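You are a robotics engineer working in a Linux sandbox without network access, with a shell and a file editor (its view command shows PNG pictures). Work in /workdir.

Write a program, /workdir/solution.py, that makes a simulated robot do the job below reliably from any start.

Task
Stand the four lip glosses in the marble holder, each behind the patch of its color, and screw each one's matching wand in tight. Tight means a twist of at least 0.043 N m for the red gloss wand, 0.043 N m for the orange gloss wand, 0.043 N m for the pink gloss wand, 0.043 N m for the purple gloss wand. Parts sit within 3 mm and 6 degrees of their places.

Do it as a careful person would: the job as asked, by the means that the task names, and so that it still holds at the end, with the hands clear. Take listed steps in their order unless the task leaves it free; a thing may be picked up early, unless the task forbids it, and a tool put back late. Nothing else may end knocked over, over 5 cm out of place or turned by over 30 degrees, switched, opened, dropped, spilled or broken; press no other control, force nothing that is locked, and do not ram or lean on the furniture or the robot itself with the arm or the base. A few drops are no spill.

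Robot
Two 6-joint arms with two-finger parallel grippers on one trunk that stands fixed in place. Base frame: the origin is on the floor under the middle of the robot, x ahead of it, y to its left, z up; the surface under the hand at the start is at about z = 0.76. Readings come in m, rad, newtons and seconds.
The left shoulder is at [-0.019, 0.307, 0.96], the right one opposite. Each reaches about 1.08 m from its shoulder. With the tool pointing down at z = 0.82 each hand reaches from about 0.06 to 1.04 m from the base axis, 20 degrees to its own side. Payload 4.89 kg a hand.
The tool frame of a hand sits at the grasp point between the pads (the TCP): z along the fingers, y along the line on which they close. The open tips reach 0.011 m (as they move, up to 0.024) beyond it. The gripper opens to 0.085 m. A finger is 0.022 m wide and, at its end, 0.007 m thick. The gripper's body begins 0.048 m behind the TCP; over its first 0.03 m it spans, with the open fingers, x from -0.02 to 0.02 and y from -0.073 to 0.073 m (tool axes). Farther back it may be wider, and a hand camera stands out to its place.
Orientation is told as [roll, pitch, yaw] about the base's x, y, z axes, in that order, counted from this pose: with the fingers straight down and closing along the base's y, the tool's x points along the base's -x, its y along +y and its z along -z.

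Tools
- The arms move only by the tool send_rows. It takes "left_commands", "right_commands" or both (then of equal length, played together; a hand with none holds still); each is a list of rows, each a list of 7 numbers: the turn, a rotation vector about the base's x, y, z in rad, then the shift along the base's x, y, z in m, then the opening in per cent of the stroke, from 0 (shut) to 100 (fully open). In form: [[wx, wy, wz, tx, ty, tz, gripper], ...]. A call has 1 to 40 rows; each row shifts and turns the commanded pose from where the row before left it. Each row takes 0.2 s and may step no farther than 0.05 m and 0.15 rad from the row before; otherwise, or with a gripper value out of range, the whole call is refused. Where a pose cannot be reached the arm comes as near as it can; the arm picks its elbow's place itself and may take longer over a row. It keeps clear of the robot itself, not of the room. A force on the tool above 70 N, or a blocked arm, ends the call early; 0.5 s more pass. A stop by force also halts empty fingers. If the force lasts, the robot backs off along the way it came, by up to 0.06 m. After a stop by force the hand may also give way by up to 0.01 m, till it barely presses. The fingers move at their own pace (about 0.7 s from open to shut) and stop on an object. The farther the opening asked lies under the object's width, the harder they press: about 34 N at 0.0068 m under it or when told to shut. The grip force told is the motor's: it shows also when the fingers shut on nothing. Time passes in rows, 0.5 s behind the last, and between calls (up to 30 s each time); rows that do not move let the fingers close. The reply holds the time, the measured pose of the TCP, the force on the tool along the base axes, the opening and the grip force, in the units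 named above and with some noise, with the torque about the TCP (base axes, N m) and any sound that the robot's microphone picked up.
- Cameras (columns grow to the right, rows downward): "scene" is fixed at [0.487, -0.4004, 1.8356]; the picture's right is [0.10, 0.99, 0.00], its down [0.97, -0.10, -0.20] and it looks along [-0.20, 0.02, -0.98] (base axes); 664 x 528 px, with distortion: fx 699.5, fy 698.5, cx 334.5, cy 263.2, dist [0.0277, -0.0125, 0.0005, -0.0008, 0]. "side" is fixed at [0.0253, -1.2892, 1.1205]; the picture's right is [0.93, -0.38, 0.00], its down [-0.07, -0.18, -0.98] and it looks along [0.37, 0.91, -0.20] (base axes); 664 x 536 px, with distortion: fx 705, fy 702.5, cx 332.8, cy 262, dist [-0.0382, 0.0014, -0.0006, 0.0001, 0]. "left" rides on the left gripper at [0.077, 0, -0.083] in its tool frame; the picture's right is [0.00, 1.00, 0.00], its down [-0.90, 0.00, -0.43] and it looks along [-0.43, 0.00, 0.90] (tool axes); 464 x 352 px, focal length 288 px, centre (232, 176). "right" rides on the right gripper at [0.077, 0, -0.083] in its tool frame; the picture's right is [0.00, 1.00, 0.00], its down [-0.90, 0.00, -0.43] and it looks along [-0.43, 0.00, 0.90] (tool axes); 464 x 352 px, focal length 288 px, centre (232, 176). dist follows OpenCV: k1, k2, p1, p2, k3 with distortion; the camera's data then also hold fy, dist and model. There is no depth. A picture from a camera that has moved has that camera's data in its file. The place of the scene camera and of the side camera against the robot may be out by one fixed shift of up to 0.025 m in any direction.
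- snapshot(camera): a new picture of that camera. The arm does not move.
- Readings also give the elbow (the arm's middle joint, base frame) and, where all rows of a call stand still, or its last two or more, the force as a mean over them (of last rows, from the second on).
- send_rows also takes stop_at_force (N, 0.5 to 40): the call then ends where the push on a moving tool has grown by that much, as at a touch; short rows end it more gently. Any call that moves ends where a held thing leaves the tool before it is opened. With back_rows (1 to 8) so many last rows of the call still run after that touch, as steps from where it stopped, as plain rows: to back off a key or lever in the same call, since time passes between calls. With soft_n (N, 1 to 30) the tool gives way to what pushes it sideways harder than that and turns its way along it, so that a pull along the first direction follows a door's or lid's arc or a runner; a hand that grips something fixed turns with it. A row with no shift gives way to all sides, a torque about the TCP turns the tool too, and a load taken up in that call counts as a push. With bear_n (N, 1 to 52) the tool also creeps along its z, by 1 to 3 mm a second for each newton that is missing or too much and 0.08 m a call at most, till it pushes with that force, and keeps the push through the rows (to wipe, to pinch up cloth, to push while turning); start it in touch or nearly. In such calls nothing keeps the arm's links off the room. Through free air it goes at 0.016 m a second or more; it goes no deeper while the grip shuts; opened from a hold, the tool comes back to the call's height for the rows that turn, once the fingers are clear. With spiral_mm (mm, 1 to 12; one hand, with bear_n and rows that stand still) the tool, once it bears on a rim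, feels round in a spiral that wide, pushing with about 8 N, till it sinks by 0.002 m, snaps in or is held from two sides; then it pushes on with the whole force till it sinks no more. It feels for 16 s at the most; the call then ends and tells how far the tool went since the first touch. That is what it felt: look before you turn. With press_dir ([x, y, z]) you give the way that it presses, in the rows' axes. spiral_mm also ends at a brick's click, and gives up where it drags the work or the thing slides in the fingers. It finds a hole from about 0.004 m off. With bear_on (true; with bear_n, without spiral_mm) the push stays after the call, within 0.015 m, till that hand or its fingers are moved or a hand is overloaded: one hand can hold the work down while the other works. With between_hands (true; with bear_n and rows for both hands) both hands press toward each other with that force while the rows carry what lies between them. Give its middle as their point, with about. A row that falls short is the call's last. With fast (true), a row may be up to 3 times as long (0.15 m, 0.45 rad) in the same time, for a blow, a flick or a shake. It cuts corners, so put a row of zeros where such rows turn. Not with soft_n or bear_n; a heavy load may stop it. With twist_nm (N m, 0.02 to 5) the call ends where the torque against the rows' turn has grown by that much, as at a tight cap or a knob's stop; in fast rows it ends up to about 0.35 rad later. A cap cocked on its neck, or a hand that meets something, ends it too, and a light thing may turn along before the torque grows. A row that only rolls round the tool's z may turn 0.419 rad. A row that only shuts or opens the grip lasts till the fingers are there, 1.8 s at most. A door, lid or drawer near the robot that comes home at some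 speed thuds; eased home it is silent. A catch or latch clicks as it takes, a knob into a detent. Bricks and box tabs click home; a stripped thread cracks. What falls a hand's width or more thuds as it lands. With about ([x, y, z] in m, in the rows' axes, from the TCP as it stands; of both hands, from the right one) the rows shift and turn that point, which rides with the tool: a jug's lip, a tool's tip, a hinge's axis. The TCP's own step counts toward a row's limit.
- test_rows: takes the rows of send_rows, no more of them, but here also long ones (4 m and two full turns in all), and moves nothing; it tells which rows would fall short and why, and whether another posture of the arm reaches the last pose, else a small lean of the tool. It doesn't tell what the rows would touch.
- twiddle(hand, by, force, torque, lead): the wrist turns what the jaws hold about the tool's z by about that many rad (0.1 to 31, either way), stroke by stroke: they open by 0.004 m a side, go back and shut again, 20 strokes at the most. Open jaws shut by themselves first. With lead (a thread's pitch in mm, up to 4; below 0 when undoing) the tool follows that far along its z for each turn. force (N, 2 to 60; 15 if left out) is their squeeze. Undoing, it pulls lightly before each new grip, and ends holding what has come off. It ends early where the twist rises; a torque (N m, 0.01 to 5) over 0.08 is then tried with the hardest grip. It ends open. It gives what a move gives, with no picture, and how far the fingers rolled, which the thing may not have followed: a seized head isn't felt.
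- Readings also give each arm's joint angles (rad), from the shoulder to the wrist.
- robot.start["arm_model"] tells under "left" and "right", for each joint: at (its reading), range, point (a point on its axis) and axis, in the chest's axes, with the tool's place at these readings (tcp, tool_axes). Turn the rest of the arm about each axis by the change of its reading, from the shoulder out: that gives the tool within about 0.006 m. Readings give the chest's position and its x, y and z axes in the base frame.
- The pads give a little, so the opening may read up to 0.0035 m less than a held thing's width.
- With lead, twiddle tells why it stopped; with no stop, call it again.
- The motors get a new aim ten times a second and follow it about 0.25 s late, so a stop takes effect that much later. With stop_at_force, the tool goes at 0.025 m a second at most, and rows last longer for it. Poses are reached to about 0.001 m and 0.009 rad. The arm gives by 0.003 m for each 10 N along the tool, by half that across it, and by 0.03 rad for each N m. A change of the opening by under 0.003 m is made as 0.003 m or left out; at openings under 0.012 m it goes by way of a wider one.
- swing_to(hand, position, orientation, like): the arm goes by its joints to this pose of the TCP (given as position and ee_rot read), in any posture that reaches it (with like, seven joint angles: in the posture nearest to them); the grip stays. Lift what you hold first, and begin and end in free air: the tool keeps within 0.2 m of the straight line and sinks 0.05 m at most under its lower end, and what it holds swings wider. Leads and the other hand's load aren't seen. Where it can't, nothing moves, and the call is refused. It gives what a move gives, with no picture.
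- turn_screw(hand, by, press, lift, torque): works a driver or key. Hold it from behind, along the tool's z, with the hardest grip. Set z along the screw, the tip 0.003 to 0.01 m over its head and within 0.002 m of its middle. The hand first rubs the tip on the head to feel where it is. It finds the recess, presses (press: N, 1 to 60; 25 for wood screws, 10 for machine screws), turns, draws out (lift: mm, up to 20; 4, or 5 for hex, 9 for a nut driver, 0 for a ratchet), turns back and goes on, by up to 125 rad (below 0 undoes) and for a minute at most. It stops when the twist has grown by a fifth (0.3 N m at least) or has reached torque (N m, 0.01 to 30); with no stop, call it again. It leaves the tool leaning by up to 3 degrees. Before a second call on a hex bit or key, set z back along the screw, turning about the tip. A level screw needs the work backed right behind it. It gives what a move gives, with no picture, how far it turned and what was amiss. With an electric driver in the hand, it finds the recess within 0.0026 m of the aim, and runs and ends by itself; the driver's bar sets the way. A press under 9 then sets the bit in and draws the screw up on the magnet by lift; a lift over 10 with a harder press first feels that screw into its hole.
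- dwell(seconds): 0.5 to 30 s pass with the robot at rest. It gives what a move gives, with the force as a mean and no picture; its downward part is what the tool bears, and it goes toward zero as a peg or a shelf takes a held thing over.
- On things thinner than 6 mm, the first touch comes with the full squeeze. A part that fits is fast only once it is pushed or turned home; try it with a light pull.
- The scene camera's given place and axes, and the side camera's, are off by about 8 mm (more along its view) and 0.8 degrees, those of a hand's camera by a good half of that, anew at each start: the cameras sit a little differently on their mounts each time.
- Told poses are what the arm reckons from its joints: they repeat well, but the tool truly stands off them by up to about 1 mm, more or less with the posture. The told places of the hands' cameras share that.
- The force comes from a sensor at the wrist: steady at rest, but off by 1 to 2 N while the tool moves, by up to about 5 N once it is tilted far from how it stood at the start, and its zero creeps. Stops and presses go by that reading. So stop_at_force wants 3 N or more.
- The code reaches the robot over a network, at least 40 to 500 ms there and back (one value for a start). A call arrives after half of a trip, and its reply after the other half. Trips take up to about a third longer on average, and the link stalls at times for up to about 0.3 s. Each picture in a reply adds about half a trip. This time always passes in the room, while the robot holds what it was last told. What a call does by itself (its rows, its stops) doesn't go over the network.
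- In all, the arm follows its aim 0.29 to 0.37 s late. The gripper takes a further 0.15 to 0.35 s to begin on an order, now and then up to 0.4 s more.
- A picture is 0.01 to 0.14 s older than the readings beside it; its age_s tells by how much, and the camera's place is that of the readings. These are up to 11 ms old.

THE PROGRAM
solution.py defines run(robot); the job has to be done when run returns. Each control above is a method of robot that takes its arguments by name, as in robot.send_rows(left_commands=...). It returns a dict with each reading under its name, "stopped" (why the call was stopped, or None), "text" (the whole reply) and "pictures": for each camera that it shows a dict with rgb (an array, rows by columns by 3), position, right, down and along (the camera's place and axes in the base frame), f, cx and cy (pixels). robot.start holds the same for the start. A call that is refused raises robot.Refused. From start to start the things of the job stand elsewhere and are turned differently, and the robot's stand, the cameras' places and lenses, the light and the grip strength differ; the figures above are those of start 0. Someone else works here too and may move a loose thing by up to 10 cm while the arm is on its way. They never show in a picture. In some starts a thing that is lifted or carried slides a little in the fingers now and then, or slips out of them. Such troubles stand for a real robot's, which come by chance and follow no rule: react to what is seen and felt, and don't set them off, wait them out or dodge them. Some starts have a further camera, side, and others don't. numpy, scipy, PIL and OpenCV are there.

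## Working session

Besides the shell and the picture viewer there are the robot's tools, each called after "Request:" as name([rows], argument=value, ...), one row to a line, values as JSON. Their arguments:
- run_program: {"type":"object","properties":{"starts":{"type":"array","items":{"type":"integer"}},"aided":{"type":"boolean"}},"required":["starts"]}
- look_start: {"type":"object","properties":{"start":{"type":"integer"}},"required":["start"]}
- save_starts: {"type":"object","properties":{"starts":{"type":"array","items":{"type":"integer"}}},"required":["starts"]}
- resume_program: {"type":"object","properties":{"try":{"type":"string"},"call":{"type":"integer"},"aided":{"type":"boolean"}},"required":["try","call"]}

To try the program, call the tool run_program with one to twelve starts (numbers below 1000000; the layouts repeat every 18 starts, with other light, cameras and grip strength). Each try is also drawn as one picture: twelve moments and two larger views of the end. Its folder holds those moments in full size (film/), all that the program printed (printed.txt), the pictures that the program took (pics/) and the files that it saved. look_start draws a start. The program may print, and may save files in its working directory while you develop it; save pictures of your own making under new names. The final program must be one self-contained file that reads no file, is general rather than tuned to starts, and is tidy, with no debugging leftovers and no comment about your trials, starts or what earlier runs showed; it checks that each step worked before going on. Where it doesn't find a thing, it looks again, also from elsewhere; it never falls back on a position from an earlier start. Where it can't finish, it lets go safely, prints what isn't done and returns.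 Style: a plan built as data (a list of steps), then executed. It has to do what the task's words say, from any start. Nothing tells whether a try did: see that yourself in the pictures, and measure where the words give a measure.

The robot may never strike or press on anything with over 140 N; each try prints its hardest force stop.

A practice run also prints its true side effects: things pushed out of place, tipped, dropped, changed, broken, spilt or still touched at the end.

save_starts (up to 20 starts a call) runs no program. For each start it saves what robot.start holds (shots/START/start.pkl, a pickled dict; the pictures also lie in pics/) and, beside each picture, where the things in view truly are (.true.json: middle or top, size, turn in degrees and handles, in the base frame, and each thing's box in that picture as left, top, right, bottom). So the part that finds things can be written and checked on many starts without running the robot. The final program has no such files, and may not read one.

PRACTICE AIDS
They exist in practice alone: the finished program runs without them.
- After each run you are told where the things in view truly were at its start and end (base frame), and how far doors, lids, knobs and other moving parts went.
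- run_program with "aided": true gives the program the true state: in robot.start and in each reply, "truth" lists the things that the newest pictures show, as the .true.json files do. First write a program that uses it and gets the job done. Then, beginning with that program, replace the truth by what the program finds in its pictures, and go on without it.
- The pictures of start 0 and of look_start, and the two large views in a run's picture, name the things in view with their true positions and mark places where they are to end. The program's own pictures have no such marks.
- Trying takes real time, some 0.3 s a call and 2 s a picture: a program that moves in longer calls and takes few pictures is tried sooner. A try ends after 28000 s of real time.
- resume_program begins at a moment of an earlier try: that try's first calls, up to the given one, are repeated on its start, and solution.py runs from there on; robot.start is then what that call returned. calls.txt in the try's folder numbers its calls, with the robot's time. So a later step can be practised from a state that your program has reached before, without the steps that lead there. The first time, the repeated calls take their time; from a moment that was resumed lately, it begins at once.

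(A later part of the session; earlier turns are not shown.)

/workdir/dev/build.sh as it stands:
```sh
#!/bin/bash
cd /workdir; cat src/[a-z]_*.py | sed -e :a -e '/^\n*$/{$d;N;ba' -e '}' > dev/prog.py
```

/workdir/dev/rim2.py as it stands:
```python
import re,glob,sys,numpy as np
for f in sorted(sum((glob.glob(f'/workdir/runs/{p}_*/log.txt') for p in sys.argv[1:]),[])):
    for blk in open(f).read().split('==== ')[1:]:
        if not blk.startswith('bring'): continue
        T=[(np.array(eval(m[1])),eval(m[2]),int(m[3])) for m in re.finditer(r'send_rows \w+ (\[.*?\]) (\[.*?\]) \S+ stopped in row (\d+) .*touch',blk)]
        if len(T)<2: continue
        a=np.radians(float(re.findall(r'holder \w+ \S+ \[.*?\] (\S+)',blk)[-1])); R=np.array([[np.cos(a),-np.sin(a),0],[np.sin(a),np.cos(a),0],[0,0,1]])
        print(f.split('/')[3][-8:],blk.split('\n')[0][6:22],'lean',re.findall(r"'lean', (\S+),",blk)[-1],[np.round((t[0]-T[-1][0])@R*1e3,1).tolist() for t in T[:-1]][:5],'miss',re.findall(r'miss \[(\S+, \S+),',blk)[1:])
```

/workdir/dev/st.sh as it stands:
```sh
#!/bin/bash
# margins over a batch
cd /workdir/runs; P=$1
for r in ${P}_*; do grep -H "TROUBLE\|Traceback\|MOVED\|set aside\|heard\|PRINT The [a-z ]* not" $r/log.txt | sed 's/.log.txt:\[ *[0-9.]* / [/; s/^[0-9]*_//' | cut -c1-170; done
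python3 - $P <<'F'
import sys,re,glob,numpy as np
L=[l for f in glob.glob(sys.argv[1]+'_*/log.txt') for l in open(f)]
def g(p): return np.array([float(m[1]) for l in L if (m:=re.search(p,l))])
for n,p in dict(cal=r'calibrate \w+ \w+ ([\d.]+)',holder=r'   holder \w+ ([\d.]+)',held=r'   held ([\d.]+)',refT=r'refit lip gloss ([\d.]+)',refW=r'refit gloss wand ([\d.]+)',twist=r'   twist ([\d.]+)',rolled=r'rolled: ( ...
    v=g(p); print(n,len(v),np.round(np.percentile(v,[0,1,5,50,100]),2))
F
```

Request:
run_program(starts=[18000,18001,18002,18003,18004,18005,18010,18011,18012,18013,18014,18015])

```text
start 18000: the program ran to its end; ended at 647 s after 251 calls; force stops 0; side effects: none; picture: runs/029_start18000/film.png
truly, at the start (base frame, m): red lip gloss middle [0.335, -0.418, 0.794], turned -49.0 degrees; orange lip gloss middle [0.362, -0.246, 0.794], turned -139.0 degrees; pink lip gloss middle [0.311, -0.26, 0.794], turned -93.0 degrees; purple lip gloss middle [0.4, -0.327, 0.794], turned -25.0 degrees; red gloss wand middle [0.42, -0.647, 0.808], turned -91.0 degrees; orange gloss wand middle [0.336, -0.644, 0.808], turned -91.0 degrees; pink gloss wand middle [0.462, -0.648, 0.808], turned -91.0 degrees; purple gloss wand middle [0.378, -0.646, 0.808], turned -91.0 degrees; wand block middle [0.399, -0.646, 0.786], turned -91.0 degrees; swatch card middle [0.565, -1.01, 0.76], turned -84.0 degrees; face cloth middle [0.692, -0.052, 0.763], its own corners [[0.549, 0.075, 0.764], [0.563, -0.184, 0.763], [0.826, -0.173, 0.763], [0.811, 0.086, 0.765]], 100% lying open; paper tissue middle [0.667, -0.917, 0.762], its own corners [[0.608, -0.852, 0.762], [0.581, -0.941, 0.76], [0.724, -0.986, 0.76], [0.752, -0.89, 0.76]], 99% lying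 open; palette lid middle [0.595, -1.115, 0.771], turned to -0.0 degrees (shut 0.0, open 135.0); mirror head middle [0.778, -0.816, 1.088], turned to 0.0 degrees (shut 0.0, open 180.0); eyeshadow palette middle [0.595, -1.115, 0.764], turned -35.0 degrees
truly, at the end (base frame, m): red lip gloss middle [0.454, -0.421, 0.805], turned -90.0 degrees; orange lip gloss middle [0.454, -0.467, 0.804], turned 180.0 degrees; pink lip gloss middle [0.454, -0.513, 0.805], turned -90.0 degrees; purple lip gloss middle [0.454, -0.559, 0.805], turned 0.0 degrees; red gloss wand middle [0.454, -0.421, 0.826], turned -100.0 degrees; orange gloss wand middle [0.454, -0.467, 0.826], turned -91.0 degrees; pink gloss wand middle [0.454, -0.513, 0.826], turned -91.0 degrees; purple gloss wand middle [0.454, -0.559, 0.826], turned -87.0 degrees; wand block middle [0.399, -0.646, 0.786], turned -91.0 degrees
truly, parts that move: palette lid turns from 0 (shut) to 135 (open) degrees: -0 at the start, -0 to -0 on the way, -0 at the end; mirror head turns from 0 (shut) to 180 (open) degrees: 0 at the start, 0 to 0 on the way, 0 at the end; silver hair clip arm turns from 0 (shut) to 24 (open) degrees: -0 at the start, -0 to -0 on the way, -0 at the end; gold hair clip arm turns from 0 (shut) to 24 (open) degrees: -0 at the start, -0 to -0 on the way, -0 at the end; mirror light knob turns from 0 (shut) to 120 (open) degrees: 0 at the start, 0 to 0 on the way, 0 at the end
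All steps are done.

start 18001: the program ran to its end; ended at 591 s after 248 calls; force stops 0; side effects: none; picture: runs/029_start18001/film.png
truly, at the start (base frame, m): red lip gloss middle [0.568, -0.245, 0.794], turned -155.0 degrees; orange lip gloss middle [0.499, -0.274, 0.794], turned 83.0 degrees; pink lip gloss middle [0.408, -0.182, 0.794], turned -147.0 degrees; purple lip gloss middle [0.362, -0.282, 0.794], turned -37.0 degrees; red gloss wand middle [0.478, -0.658, 0.808], turned -69.0 degrees; orange gloss wand middle [0.4, -0.688, 0.808], turned -69.0 degrees; pink gloss wand middle [0.518, -0.643, 0.808], turned -69.0 degrees; purple gloss wand middle [0.439, -0.673, 0.808], turned -69.0 degrees; wand block middle [0.459, -0.666, 0.786], turned -69.0 degrees; face cloth middle [0.742, -0.001, 0.763], its own corners [[0.599, 0.125, 0.764], [0.613, -0.134, 0.763], [0.876, -0.123, 0.763], [0.861, 0.136, 0.765]], 100% lying open; brush washing bowl middle [0.75, -0.24, 0.786], turned -90.0 degrees; marble holder middle [0.49, -0.44, 0.778], turned -90.0 degrees
truly, at the end (base frame, m): red lip gloss middle [0.504, -0.371, 0.805], turned 180.0 degrees; orange lip gloss middle [0.504, -0.417, 0.805], turned 90.0 degrees; pink lip gloss middle [0.504, -0.463, 0.805], turned 180.0 degrees; purple lip gloss middle [0.504, -0.509, 0.805], turned 0.0 degrees; red gloss wand middle [0.504, -0.371, 0.826], turned -69.0 degrees; orange gloss wand middle [0.504, -0.417, 0.826], turned -70.0 degrees; pink gloss wand middle [0.504, -0.463, 0.826], turned -69.0 degrees; purple gloss wand middle [0.504, -0.509, 0.826], turned -70.0 degrees; wand block middle [0.459, -0.666, 0.786], turned -69.0 degrees
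truly, parts that move: silver hair clip arm turns from 0 (shut) to 24 (open) degrees: -0 at the start, -0 to -0 on the way, -0 at the end; gold hair clip arm turns from 0 (shut) to 24 (open) degrees: -0 at the start, -0 to -0 on the way, -0 at the end; mirror light knob turns from 0 (shut) to 120 (open) degrees: 0 at the start, 0 to 0 on the way, 0 at the end
All steps are done.

start 18002: the program ran to its end; ended at 622 s after 238 calls; force stops 0; side effects: none; picture: runs/029_start18002/film.png
truly, at the start (base frame, m): red lip gloss middle [0.717, 0.237, 0.794], turned 133.0 degrees; orange lip gloss middle [0.531, 0.147, 0.794], turned -83.0 degrees; pink lip gloss middle [0.614, 0.178, 0.794], turned -82.0 degrees; purple lip gloss middle [0.672, 0.2, 0.794], turned 8.0 degrees; red gloss wand middle [0.867, -0.111, 0.808], turned -55.0 degrees; orange gloss wand middle [0.799, -0.16, 0.808], turned -55.0 degrees; pink gloss wand middle [0.902, -0.087, 0.808], turned -55.0 degrees; purple gloss wand middle [0.833, -0.136, 0.808], turned -55.0 degrees; face cloth middle [0.631, 0.559, 0.763], its own corners [[0.441, 0.547, 0.764], [0.635, 0.374, 0.763], [0.812, 0.568, 0.763], [0.619, 0.741, 0.765]], 100% lying open; brush washing bowl middle [0.806, 0.396, 0.786], turned -45.0 degrees; wand block middle [0.85, -0.124, 0.786], turned -55.0 degrees; marble holder middle [0.764, 0.071, 0.778], turned -45.0 degrees
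truly, at the end (base frame, m): red lip gloss middle [0.725, 0.13, 0.805], turned 135.0 degrees; orange lip gloss middle [0.757, 0.097, 0.804], turned -45.0 degrees; pink lip gloss middle [0.79, 0.064, 0.804], turned -45.0 degrees; purple lip gloss middle [0.822, 0.032, 0.805], turned 45.0 degrees; red gloss wand middle [0.725, 0.13, 0.826], turned -55.0 degrees; orange gloss wand middle [0.757, 0.097, 0.826], turned -55.0 degrees; pink gloss wand middle [0.79, 0.064, 0.826], turned -42.0 degrees; purple gloss wand middle [0.822, 0.032, 0.826], turned -56.0 degrees; face cloth middle [0.631, 0.559, 0.763], its own corners [[0.441, 0.547, 0.764], [0.635, 0.374, 0.763], [0.812, 0.568, 0.763], [0.619, 0.741, 0.765]], 100% lying open
truly, parts that move: silver hair clip arm turns from 0 (shut) to 24 (open) degrees: -0 at the start, -0 to -0 on the way, -0 at the end; gold hair clip arm turns from 0 (shut) to 24 (open) degrees: -0 at the start, -0 to -0 on the way, -0 at the end; mirror light knob turns from 0 (shut) to 120 (open) degrees: 0 at the start, 0 to 0 on the way, 0 at the end
All steps are done.

start 18003: the program ran to its end; ended at 595 s after 239 calls; force stops 0; side effects: none; picture: runs/029_start18003/film.png
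truly, at the start (base frame, m): red lip gloss middle [0.685, 0.0, 0.794], turned 51.0 degrees; orange lip gloss middle [0.594, -0.153, 0.794], turned -60.0 degrees; pink lip gloss middle [0.661, 0.077, 0.794], turned 7.0 degrees; purple lip gloss middle [0.607, -0.193, 0.794], turned -56.0 degrees; red gloss wand middle [0.867, -0.336, 0.808], turned -66.0 degrees; orange gloss wand middle [0.79, -0.37, 0.808], turned -66.0 degrees; pink gloss wand middle [0.906, -0.319, 0.808], turned -66.0 degrees; purple gloss wand middle [0.829, -0.353, 0.808], turned -66.0 degrees; marble holder middle [0.764, -0.141, 0.778], turned -45.0 degrees; wand block middle [0.848, -0.344, 0.786], turned -66.0 degrees; brush washing bowl middle [0.806, 0.184, 0.786], turned -45.0 degrees; face cloth middle [0.631, 0.347, 0.763], its own corners [[0.441, 0.335, 0.764], [0.635, 0.162, 0.763], [0.812, 0.356, 0.763], [0.619, 0.529, 0.765]], 100% lying open
truly, at the end (base frame, m): red lip gloss middle [0.725, -0.082, 0.804], turned 44.0 degrees; orange lip gloss middle [0.757, -0.115, 0.805], turned -135.0 degrees; pink lip gloss middle [0.79, -0.147, 0.805], turned 45.0 degrees; purple lip gloss middle [0.822, -0.18, 0.805], turned -45.0 degrees; red gloss wand middle [0.725, -0.082, 0.826], turned -67.0 degrees; orange gloss wand middle [0.757, -0.115, 0.826], turned -66.0 degrees; pink gloss wand middle [0.79, -0.147, 0.826], turned -65.0 degrees; purple gloss wand middle [0.822, -0.18, 0.826], turned -66.0 degrees
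truly, parts that move: silver hair clip arm turns from 0 (shut) to 24 (open) degrees: -0 at the start, -0 to -0 on the way, -0 at the end; gold hair clip arm turns from 0 (shut) to 24 (open) degrees: -0 at the start, -0 to -0 on the way, -0 at the end; mirror light knob turns from 0 (shut) to 120 (open) degrees: 0 at the start, 0 to 0 on the way, 0 at the end; palette lid turns from 0 (shut) to 135 (open) degrees: -0 at the start, -0 to -0 on the way, -0 at the end
All steps are done.

start 18004: the program ran to its end; ended at 660 s after 273 calls; force stops 0; side effects: none; picture: runs/029_start18004/film.png
truly, at the start (base frame, m): red lip gloss middle [0.553, -0.305, 0.794], turned 4.0 degrees; orange lip gloss middle [0.38, -0.395, 0.794], turned -122.0 degrees; pink lip gloss middle [0.605, -0.353, 0.794], turned -79.0 degrees; purple lip gloss middle [0.485, -0.35, 0.794], turned -100.0 degrees; red gloss wand middle [0.577, -0.639, 0.808], turned -88.0 degrees; orange gloss wand middle [0.493, -0.642, 0.808], turned -88.0 degrees; pink gloss wand middle [0.619, -0.637, 0.808], turned -88.0 degrees; purple gloss wand middle [0.535, -0.64, 0.808], turned -88.0 degrees; wand block middle [0.556, -0.639, 0.786], turned -88.0 degrees; marble holder middle [0.54, -0.49, 0.778], turned -90.0 degrees; bangle middle [0.76, -0.53, 0.765], turned -90.0 degrees
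truly, at the end (base frame, m): red lip gloss middle [0.554, -0.421, 0.805], turned 0.0 degrees; orange lip gloss middle [0.554, -0.467, 0.805], turned -90.0 degrees; pink lip gloss middle [0.554, -0.513, 0.805], turned -90.0 degrees; purple lip gloss middle [0.554, -0.559, 0.805], turned -90.0 degrees; red gloss wand middle [0.554, -0.421, 0.826], turned -88.0 degrees; orange gloss wand middle [0.554, -0.467, 0.826], turned -88.0 degrees; pink gloss wand middle [0.554, -0.513, 0.826], turned -85.0 degrees; purple gloss wand middle [0.554, -0.559, 0.826], turned -88.0 degrees
truly, parts that move: mirror light knob turns from 0 (shut) to 120 (open) degrees: 0 at the start, 0 to 0 on the way, 0 at the end; silver hair clip arm turns from 0 (shut) to 24 (open) degrees: -0 at the start, -0 to -0 on the way, -0 at the end; gold hair clip arm turns from 0 (shut) to 24 (open) degrees: -0 at the start, -0 to -0 on the way, -0 at the end; mirror head turns from 0 (shut) to 180 (open) degrees: 0 at the start, 0 to 0 on the way, 0 at the end
All steps are done.

start 18005: the program ran to its end; ended at 660 s after 242 calls; force stops 0; side effects: none; picture: runs/029_start18005/film.png
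truly, at the start (base frame, m): red lip gloss middle [0.511, -0.398, 0.794], turned -59.0 degrees; orange lip gloss middle [0.602, -0.277, 0.794], turned -76.0 degrees; pink lip gloss middle [0.549, -0.278, 0.794], turned -89.0 degrees; purple lip gloss middle [0.496, -0.274, 0.794], turned -51.0 degrees; red gloss wand middle [0.581, -0.669, 0.808], turned -80.0 degrees; orange gloss wand middle [0.499, -0.683, 0.808], turned -80.0 degrees; pink gloss wand middle [0.623, -0.661, 0.808], turned -80.0 degrees; purple gloss wand middle [0.54, -0.676, 0.808], turned -80.0 degrees; marble holder middle [0.59, -0.44, 0.778], turned -90.0 degrees; wand block middle [0.561, -0.672, 0.786], turned -80.0 degrees; face cloth middle [0.842, -0.001, 0.763], its own corners [[0.699, 0.125, 0.764], [0.713, -0.134, 0.763], [0.976, -0.123, 0.763], [0.961, 0.136, 0.765]], 100% lying open
truly, at the end (base frame, m): red lip gloss middle [0.604, -0.371, 0.804], turned -90.0 degrees; orange lip gloss middle [0.604, -0.417, 0.805], turned -90.0 degrees; pink lip gloss middle [0.604, -0.463, 0.805], turned -90.0 degrees; purple lip gloss middle [0.604, -0.509, 0.804], turned -90.0 degrees; red gloss wand middle [0.604, -0.371, 0.826], turned -79.0 degrees; orange gloss wand middle [0.604, -0.417, 0.826], turned -79.0 degrees; pink gloss wand middle [0.604, -0.463, 0.826], turned -79.0 degrees; purple gloss wand middle [0.604, -0.509, 0.826], turned -79.0 degrees; wand block middle [0.561, -0.672, 0.786], turned -80.0 degrees
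truly, parts that move: silver hair clip arm turns from 0 (shut) to 24 (open) degrees: -0 at the start, -0 to -0 on the way, -0 at the end; gold hair clip arm turns from 0 (shut) to 24 (open) degrees: -0 at the start, -0 to -0 on the way, -0 at the end; mirror light knob turns from 0 (shut) to 120 (open) degrees: 0 at the start, 0 to 0 on the way, 0 at the end
All steps are done.

start 18010: the program ran to its end; ended at 728 s after 258 calls; force stops 0; side effects: none; picture: runs/029_start18010/film.png
truly, at the start (base frame, m): red lip gloss middle [0.658, -0.163, 0.794], turned -4.0 degrees; orange lip gloss middle [0.598, 0.094, 0.794], turned -53.0 degrees; pink lip gloss middle [0.627, -0.017, 0.794], turned -55.0 degrees; purple lip gloss middle [0.532, -0.113, 0.794], turned -43.0 degrees; red gloss wand middle [0.93, -0.254, 0.808], turned -53.0 degrees; orange gloss wand middle [0.863, -0.305, 0.808], turned -53.0 degrees; pink gloss wand middle [0.964, -0.229, 0.808], turned -53.0 degrees; purple gloss wand middle [0.897, -0.28, 0.808], turned -53.0 degrees; brush washing bowl middle [0.806, 0.184, 0.786], turned -45.0 degrees; face cloth middle [0.631, 0.347, 0.763], its own corners [[0.441, 0.335, 0.764], [0.635, 0.162, 0.763], [0.812, 0.356, 0.763], [0.619, 0.529, 0.765]], 100% lying open; marble holder middle [0.764, -0.141, 0.778], turned -45.0 degrees
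truly, at the end (base frame, m): red lip gloss middle [0.725, -0.082, 0.805], turned -45.0 degrees; orange lip gloss middle [0.758, -0.115, 0.805], turned -135.0 degrees; pink lip gloss middle [0.79, -0.147, 0.805], turned -45.0 degrees; purple lip gloss middle [0.822, -0.18, 0.805], turned -45.0 degrees; red gloss wand middle [0.725, -0.082, 0.826], turned -53.0 degrees; orange gloss wand middle [0.758, -0.115, 0.826], turned -53.0 degrees; pink gloss wand middle [0.79, -0.147, 0.826], turned -42.0 degrees; purple gloss wand middle [0.822, -0.18, 0.826], turned -52.0 degrees
truly, parts that move: mirror light knob turns from 0 (shut) to 120 (open) degrees: 0 at the start, 0 to 0 on the way, 0 at the end; silver hair clip arm turns from 0 (shut) to 24 (open) degrees: -0 at the start, -0 to -0 on the way, -0 at the end; gold hair clip arm turns from 0 (shut) to 24 (open) degrees: -0 at the start, -0 to -0 on the way, -0 at the end
All steps are done.

start 18011: the program ran to its end; ended at 660 s after 243 calls; force stops 0; side effects: none; picture: runs/029_start18011/film.png
truly, at the start (base frame, m): red lip gloss middle [0.672, 0.192, 0.794], turned -25.0 degrees; orange lip gloss middle [0.586, 0.042, 0.794], turned -52.0 degrees; pink lip gloss middle [0.659, 0.23, 0.794], turned -144.0 degrees; purple lip gloss middle [0.592, 0.23, 0.794], turned -160.0 degrees; red gloss wand middle [0.893, -0.072, 0.808], turned -67.0 degrees; orange gloss wand middle [0.816, -0.104, 0.808], turned -67.0 degrees; pink gloss wand middle [0.932, -0.056, 0.808], turned -67.0 degrees; purple gloss wand middle [0.855, -0.088, 0.808], turned -67.0 degrees; brush washing bowl middle [0.806, 0.396, 0.786], turned -45.0 degrees; face cloth middle [0.631, 0.559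, 0.763], its own corners [[0.441, 0.547, 0.764], [0.635, 0.374, 0.763], [0.812, 0.568, 0.763], [0.619, 0.741, 0.765]], 100% lying open; silver hair clip arm middle [0.971, 0.385, 0.84], turned to -0.0 degrees (shut 0.0, open 24.0); hair clip middle [0.972, 0.385, 0.838], turned -51.0 degrees; marble holder middle [0.764, 0.071, 0.778], turned -45.0 degrees; gold hair clip arm middle [0.986, 0.4, 0.84], turned to -0.0 degrees (shut 0.0, open 24.0); hair clip middle [0.986, 0.4, 0.838], turned -43.0 degrees; wand block middle [0.874, -0.08, 0.786], turned -67.0 degrees
truly, at the end (base frame, m): red lip gloss middle [0.725, 0.129, 0.805], turned -45.0 degrees; orange lip gloss middle [0.757, 0.097, 0.804], turned -46.0 degrees; pink lip gloss middle [0.79, 0.064, 0.805], turned -135.0 degrees; purple lip gloss middle [0.822, 0.032, 0.804], turned -136.0 degrees; red gloss wand middle [0.725, 0.129, 0.826], turned -68.0 degrees; orange gloss wand middle [0.757, 0.097, 0.826], turned -69.0 degrees; pink gloss wand middle [0.79, 0.064, 0.826], turned -52.0 degrees; purple gloss wand middle [0.822, 0.032, 0.826], turned -51.0 degrees; face cloth middle [0.631, 0.559, 0.763], its own corners [[0.441, 0.547, 0.764], [0.635, 0.374, 0.763], [0.812, 0.568, 0.763], [0.619, 0.741, 0.765]], 100% lying open
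truly, parts that move: silver hair clip arm turns from 0 (shut) to 24 (open) degrees: -0 at the start, -0 to -0 on the way, -0 at the end; gold hair clip arm turns from 0 (shut) to 24 (open) degrees: -0 at the start, -0 to -0 on the way, -0 at the end; mirror light knob turns from 0 (shut) to 120 (open) degrees: 0 at the start, 0 to 0 on the way, 0 at the end; mirror head turns from 0 (shut) to 180 (open) degrees: 0 at the start, 0 to 0 on the way, 0 at the end
All steps are done.

start 18012: the program ran to its end; ended at 639 s after 245 calls; force stops 0; side effects: none; picture: runs/029_start18012/film.png
truly, at the start (base frame, m): red lip gloss middle [0.503, 0.094, 0.794], turned -102.0 degrees; orange lip gloss middle [0.528, 0.178, 0.794], turned 40.0 degrees; pink lip gloss middle [0.684, 0.221, 0.794], turned -86.0 degrees; purple lip gloss middle [0.541, 0.086, 0.794], turned -58.0 degrees; red gloss wand middle [0.672, -0.209, 0.808], turned -62.0 degrees; orange gloss wand middle [0.598, -0.249, 0.808], turned -62.0 degrees; pink gloss wand middle [0.709, -0.19, 0.808], turned -62.0 degrees; purple gloss wand middle [0.635, -0.229, 0.808], turned -62.0 degrees; wand block middle [0.653, -0.219, 0.786], turned -62.0 degrees; marble holder middle [0.64, -0.04, 0.778], turned -90.0 degrees
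truly, at the end (base frame, m): red lip gloss middle [0.654, 0.029, 0.805], turned -90.0 degrees; orange lip gloss middle [0.654, -0.017, 0.805], turned 0.0 degrees; pink lip gloss middle [0.654, -0.063, 0.805], turned -90.0 degrees; purple lip gloss middle [0.654, -0.109, 0.804], turned -91.0 degrees; red gloss wand middle [0.654, 0.029, 0.826], turned -61.0 degrees; orange gloss wand middle [0.654, -0.017, 0.826], turned -64.0 degrees; pink gloss wand middle [0.654, -0.063, 0.826], turned -63.0 degrees; purple gloss wand middle [0.654, -0.109, 0.826], turned -62.0 degrees
truly, parts that move: silver hair clip arm turns from 0 (shut) to 24 (open) degrees: -0 at the start, -0 to -0 on the way, -0 at the end; gold hair clip arm turns from 0 (shut) to 24 (open) degrees: -0 at the start, -0 to -0 on the way, -0 at the end; mirror light knob turns from 0 (shut) to 120 (open) degrees: 0 at the start, 0 to 0 on the way, 0 at the end
All steps are done.

start 18013: the program ran to its end; ended at 612 s after 242 calls; force stops 0; side effects: none; picture: runs/029_start18013/film.png
truly, at the start (base frame, m): red lip gloss middle [0.649, 0.004, 0.794], turned -46.0 degrees; orange lip gloss middle [0.56, 0.039, 0.794], turned -29.0 degrees; pink lip gloss middle [0.568, -0.083, 0.794], turned 108.0 degrees; purple lip gloss middle [0.628, -0.041, 0.794], turned -46.0 degrees; red gloss wand middle [0.884, -0.169, 0.808], turned -53.0 degrees; orange gloss wand middle [0.817, -0.22, 0.808], turned -53.0 degrees; pink gloss wand middle [0.918, -0.144, 0.808], turned -53.0 degrees; purple gloss wand middle [0.851, -0.195, 0.808], turned -53.0 degrees; brush washing bowl middle [0.806, 0.255, 0.786], turned -45.0 degrees; face cloth middle [0.631, 0.418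, 0.763], its own corners [[0.441, 0.406, 0.764], [0.635, 0.233, 0.763], [0.812, 0.427, 0.763], [0.619, 0.6, 0.765]], 100% lying open; marble holder middle [0.764, -0.07, 0.778], turned -45.0 degrees; wand block middle [0.867, -0.182, 0.786], turned -53.0 degrees
truly, at the end (base frame, m): red lip gloss middle [0.725, -0.012, 0.805], turned -45.0 degrees; orange lip gloss middle [0.757, -0.044, 0.805], turned -45.0 degrees; pink lip gloss middle [0.79, -0.077, 0.805], turned 135.0 degrees; purple lip gloss middle [0.822, -0.109, 0.805], turned -45.0 degrees; red gloss wand middle [0.725, -0.012, 0.826], turned -52.0 degrees; orange gloss wand middle [0.757, -0.044, 0.826], turned -51.0 degrees; pink gloss wand middle [0.79, -0.077, 0.826], turned -52.0 degrees; purple gloss wand middle [0.822, -0.109, 0.826], turned -52.0 degrees; face cloth middle [0.631, 0.418, 0.763], its own corners [[0.441, 0.406, 0.764], [0.635, 0.233, 0.763], [0.812, 0.427, 0.763], [0.619, 0.6, 0.765]], 100% lying open
truly, parts that move: silver hair clip arm turns from 0 (shut) to 24 (open) degrees: -0 at the start, -0 to -0 on the way, -0 at the end; gold hair clip arm turns from 0 (shut) to 24 (open) degrees: -0 at the start, -0 to -0 on the way, -0 at the end; mirror light knob turns from 0 (shut) to 120 (open) degrees: 0 at the start, 0 to 0 on the way, 0 at the end
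All steps are done.

start 18014: the program ran to its end; ended at 613 s after 247 calls; force stops 0; side effects: none; picture: runs/029_start18014/film.png
truly, at the start (base frame, m): red lip gloss middle [0.613, -0.339, 0.794], turned -69.0 degrees; orange lip gloss middle [0.606, -0.212, 0.794], turned -10.0 degrees; pink lip gloss middle [0.613, -0.266, 0.794], turned 9.0 degrees; purple lip gloss middle [0.389, -0.351, 0.794], turned -97.0 degrees; red gloss wand middle [0.491, -0.65, 0.808], turned -60.0 degrees; orange gloss wand middle [0.418, -0.692, 0.808], turned -60.0 degrees; pink gloss wand middle [0.527, -0.63, 0.808], turned -60.0 degrees; purple gloss wand middle [0.454, -0.671, 0.808], turned -60.0 degrees; wand block middle [0.473, -0.661, 0.786], turned -60.0 degrees; marble holder middle [0.54, -0.44, 0.778], turned -90.0 degrees
truly, at the end (base frame, m): red lip gloss middle [0.554, -0.371, 0.805], turned -90.0 degrees; orange lip gloss middle [0.554, -0.417, 0.805], turned 0.0 degrees; pink lip gloss middle [0.554, -0.463, 0.805], turned 0.0 degrees; purple lip gloss middle [0.554, -0.509, 0.805], turned -90.0 degrees; red gloss wand middle [0.554, -0.371, 0.826], turned -60.0 degrees; orange gloss wand middle [0.554, -0.417, 0.826], turned -60.0 degrees; pink gloss wand middle [0.554, -0.463, 0.826], turned -60.0 degrees; purple gloss wand middle [0.554, -0.509, 0.826], turned -60.0 degrees; wand block middle [0.473, -0.661, 0.786], turned -60.0 degrees
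truly, parts that move: silver hair clip arm turns from 0 (shut) to 24 (open) degrees: -0 at the start, -0 to -0 on the way, -0 at the end; gold hair clip arm turns from 0 (shut) to 24 (open) degrees: -0 at the start, -0 to -0 on the way, -0 at the end; mirror light knob turns from 0 (shut) to 120 (open) degrees: 0 at the start, 0 to 0 on the way, 0 at the end
All steps are done.

start 18015: the program ran to its end; ended at 671 s after 242 calls; force stops 0; side effects: none; picture: runs/029_start18015/film.png
truly, at the start (base frame, m): red lip gloss middle [0.686, 0.188, 0.794], turned -21.0 degrees; orange lip gloss middle [0.49, 0.076, 0.794], turned -58.0 degrees; pink lip gloss middle [0.577, 0.17, 0.794], turned -52.0 degrees; purple lip gloss middle [0.566, -0.026, 0.794], turned -31.0 degrees; red gloss wand middle [0.883, -0.183, 0.808], turned -47.0 degrees; orange gloss wand middle [0.822, -0.241, 0.808], turned -47.0 degrees; pink gloss wand middle [0.913, -0.154, 0.808], turned -47.0 degrees; purple gloss wand middle [0.852, -0.212, 0.808], turned -47.0 degrees; marble holder middle [0.764, 0.0, 0.778], turned -45.0 degrees; wand block middle [0.868, -0.197, 0.786], turned -47.0 degrees; brush washing bowl middle [0.806, 0.325, 0.786], turned -45.0 degrees; face cloth middle [0.631, 0.488, 0.763], its own corners [[0.441, 0.477, 0.764], [0.635, 0.303, 0.763], [0.812, 0.497, 0.763], [0.619, 0.67, 0.765]], 100% lying open
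truly, at the end (base frame, m): red lip gloss middle [0.725, 0.059, 0.805], turned -45.0 degrees; orange lip gloss middle [0.757, 0.026, 0.804], turned -46.0 degrees; pink lip gloss middle [0.79, -0.006, 0.805], turned -45.0 degrees; purple lip gloss middle [0.822, -0.039, 0.805], turned -45.0 degrees; red gloss wand middle [0.725, 0.059, 0.826], turned -47.0 degrees; orange gloss wand middle [0.757, 0.026, 0.826], turned -47.0 degrees; pink gloss wand middle [0.79, -0.006, 0.826], turned -31.0 degrees; purple gloss wand middle [0.822, -0.039, 0.826], turned -45.0 degrees; face cloth middle [0.631, 0.488, 0.763], its own corners [[0.441, 0.477, 0.764], [0.635, 0.303, 0.763], [0.812, 0.497, 0.763], [0.619, 0.67, 0.765]], 100% lying open
truly, parts that move: silver hair clip arm turns from 0 (shut) to 24 (open) degrees: -0 at the start, -0 to -0 on the way, -0 at the end; gold hair clip arm turns from 0 (shut) to 24 (open) degrees: -0 at the start, -0 to -0 on the way, -0 at the end; mirror light knob turns from 0 (shut) to 120 (open) degrees: 0 at the start, 0 to 0 on the way, 0 at the end
All steps are done.
```

```bash
cd /workdir; bash dev/st.sh 029; python3 dev/rim2.py 029 | cut -c1-200; grep -h -A30 "look over" runs/029_*/log.txt | grep -c "holder"; grep -h -A30 "look over" runs/029_*/log.txt | grep refit | awk '{print $(NF-3)}' | sort -n | head -5 | tr '\n' ' '
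```

```text
start18000 [#31 c82] !!!! TROUBLE the lip gloss slipped out of the fingers
start18010 [#24 c59]     send_rows right [0.7482, -0.1008, 0.916] [0.2, 1.3, 0.2] 0.0081 heard: thud stopped in row 10 (right hand): the held thing left the tool
start18010 [#24 c59] !!!! TROUBLE the lip gloss slipped out of the fingers
cal 12 [0.93 0.93 0.94 0.94 0.95]
holder 234 [0.79 0.84 0.87 0.92 0.99]
held 222 [0.59 0.62 0.66 0.78 0.91]
refT 252 [0.52 0.59 0.67 0.79 0.9 ]
refW 192 [0.56 0.57 0.6  0.74 0.91]
twist 48 [0.12 0.12 0.12 0.17 0.26]
rolled 48 [11.59 11.59 11.63 12.59 12.83]
colT 53 [0.09 0.11 0.15 0.54 0.89]
colW 48 [0.54 0.54 0.56 0.8  1.07]
supT 53 [0.66 0.66 0.68 0.77 0.84]
supW 48 [0.65 0.65 0.65 0.75 0.84]
art18000 lip gloss orange lean 0.0 [[-0.0, -0.1, 24.0]] miss ['1.1, -0.4', '1.2, -0.4', '-0.3, -0.0']
art18001 lip gloss pink lean 0.0 [[-0.3, 0.4, 24.6], [-0.1, -0.3, 15.4]] miss ['0.2, 1.2', '0.1, 0.2', '0.5, -0.1']
art18003 lip gloss red lean 0.0 [[-0.3, -0.1, 24.4]] miss ['-0.5, 0.3']
art18003 lip gloss orange lean 0.0 [[-0.3, 0.6, 24.3]] miss ['-0.2, -0.1']
art18004 lip gloss purple lean 0.0 [[-0.7, 0.5, 25.3], [-0.5, -0.2, 24.7], [-0.5, 0.6, 25.5], [-0.2, 0.3, 25.1], [0.5, 0.1, 25.0]] miss ['-0.0, -0.7', '-0.1, 0.1', '-2.8, 0.9', '0.2, -0.8']
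art18015 lip gloss red lean 0.0 [[-0.2, 0.2, 24.3]] miss ['0.3, -0.2']
12
0.52 0.58 0.59 0.59 0.6 
```

```bash
cd /workdir; bash dev/build.sh; awk 'length>120' dev/prog.py; cp dev/prog.py solution.py; python3 -m py_compile solution.py; grep -c "open(\|pickle\|truth" solution.py; md5sum solution.py; wc -l solution.py; tail -3 solution.py
```

```text
0
67a857d4d1c64947e2dd5350b5a65c71  solution.py
1543 solution.py
        print(f"The {colour} gloss wand held a twist of {twist:.3f} N m; {NEEDED_TWIST} N m is asked.")
    undone = [step.text for step in plan if not step.done]
    print("Not done: " + "; ".join(undone) + "." if undone else "All steps are done.")
```

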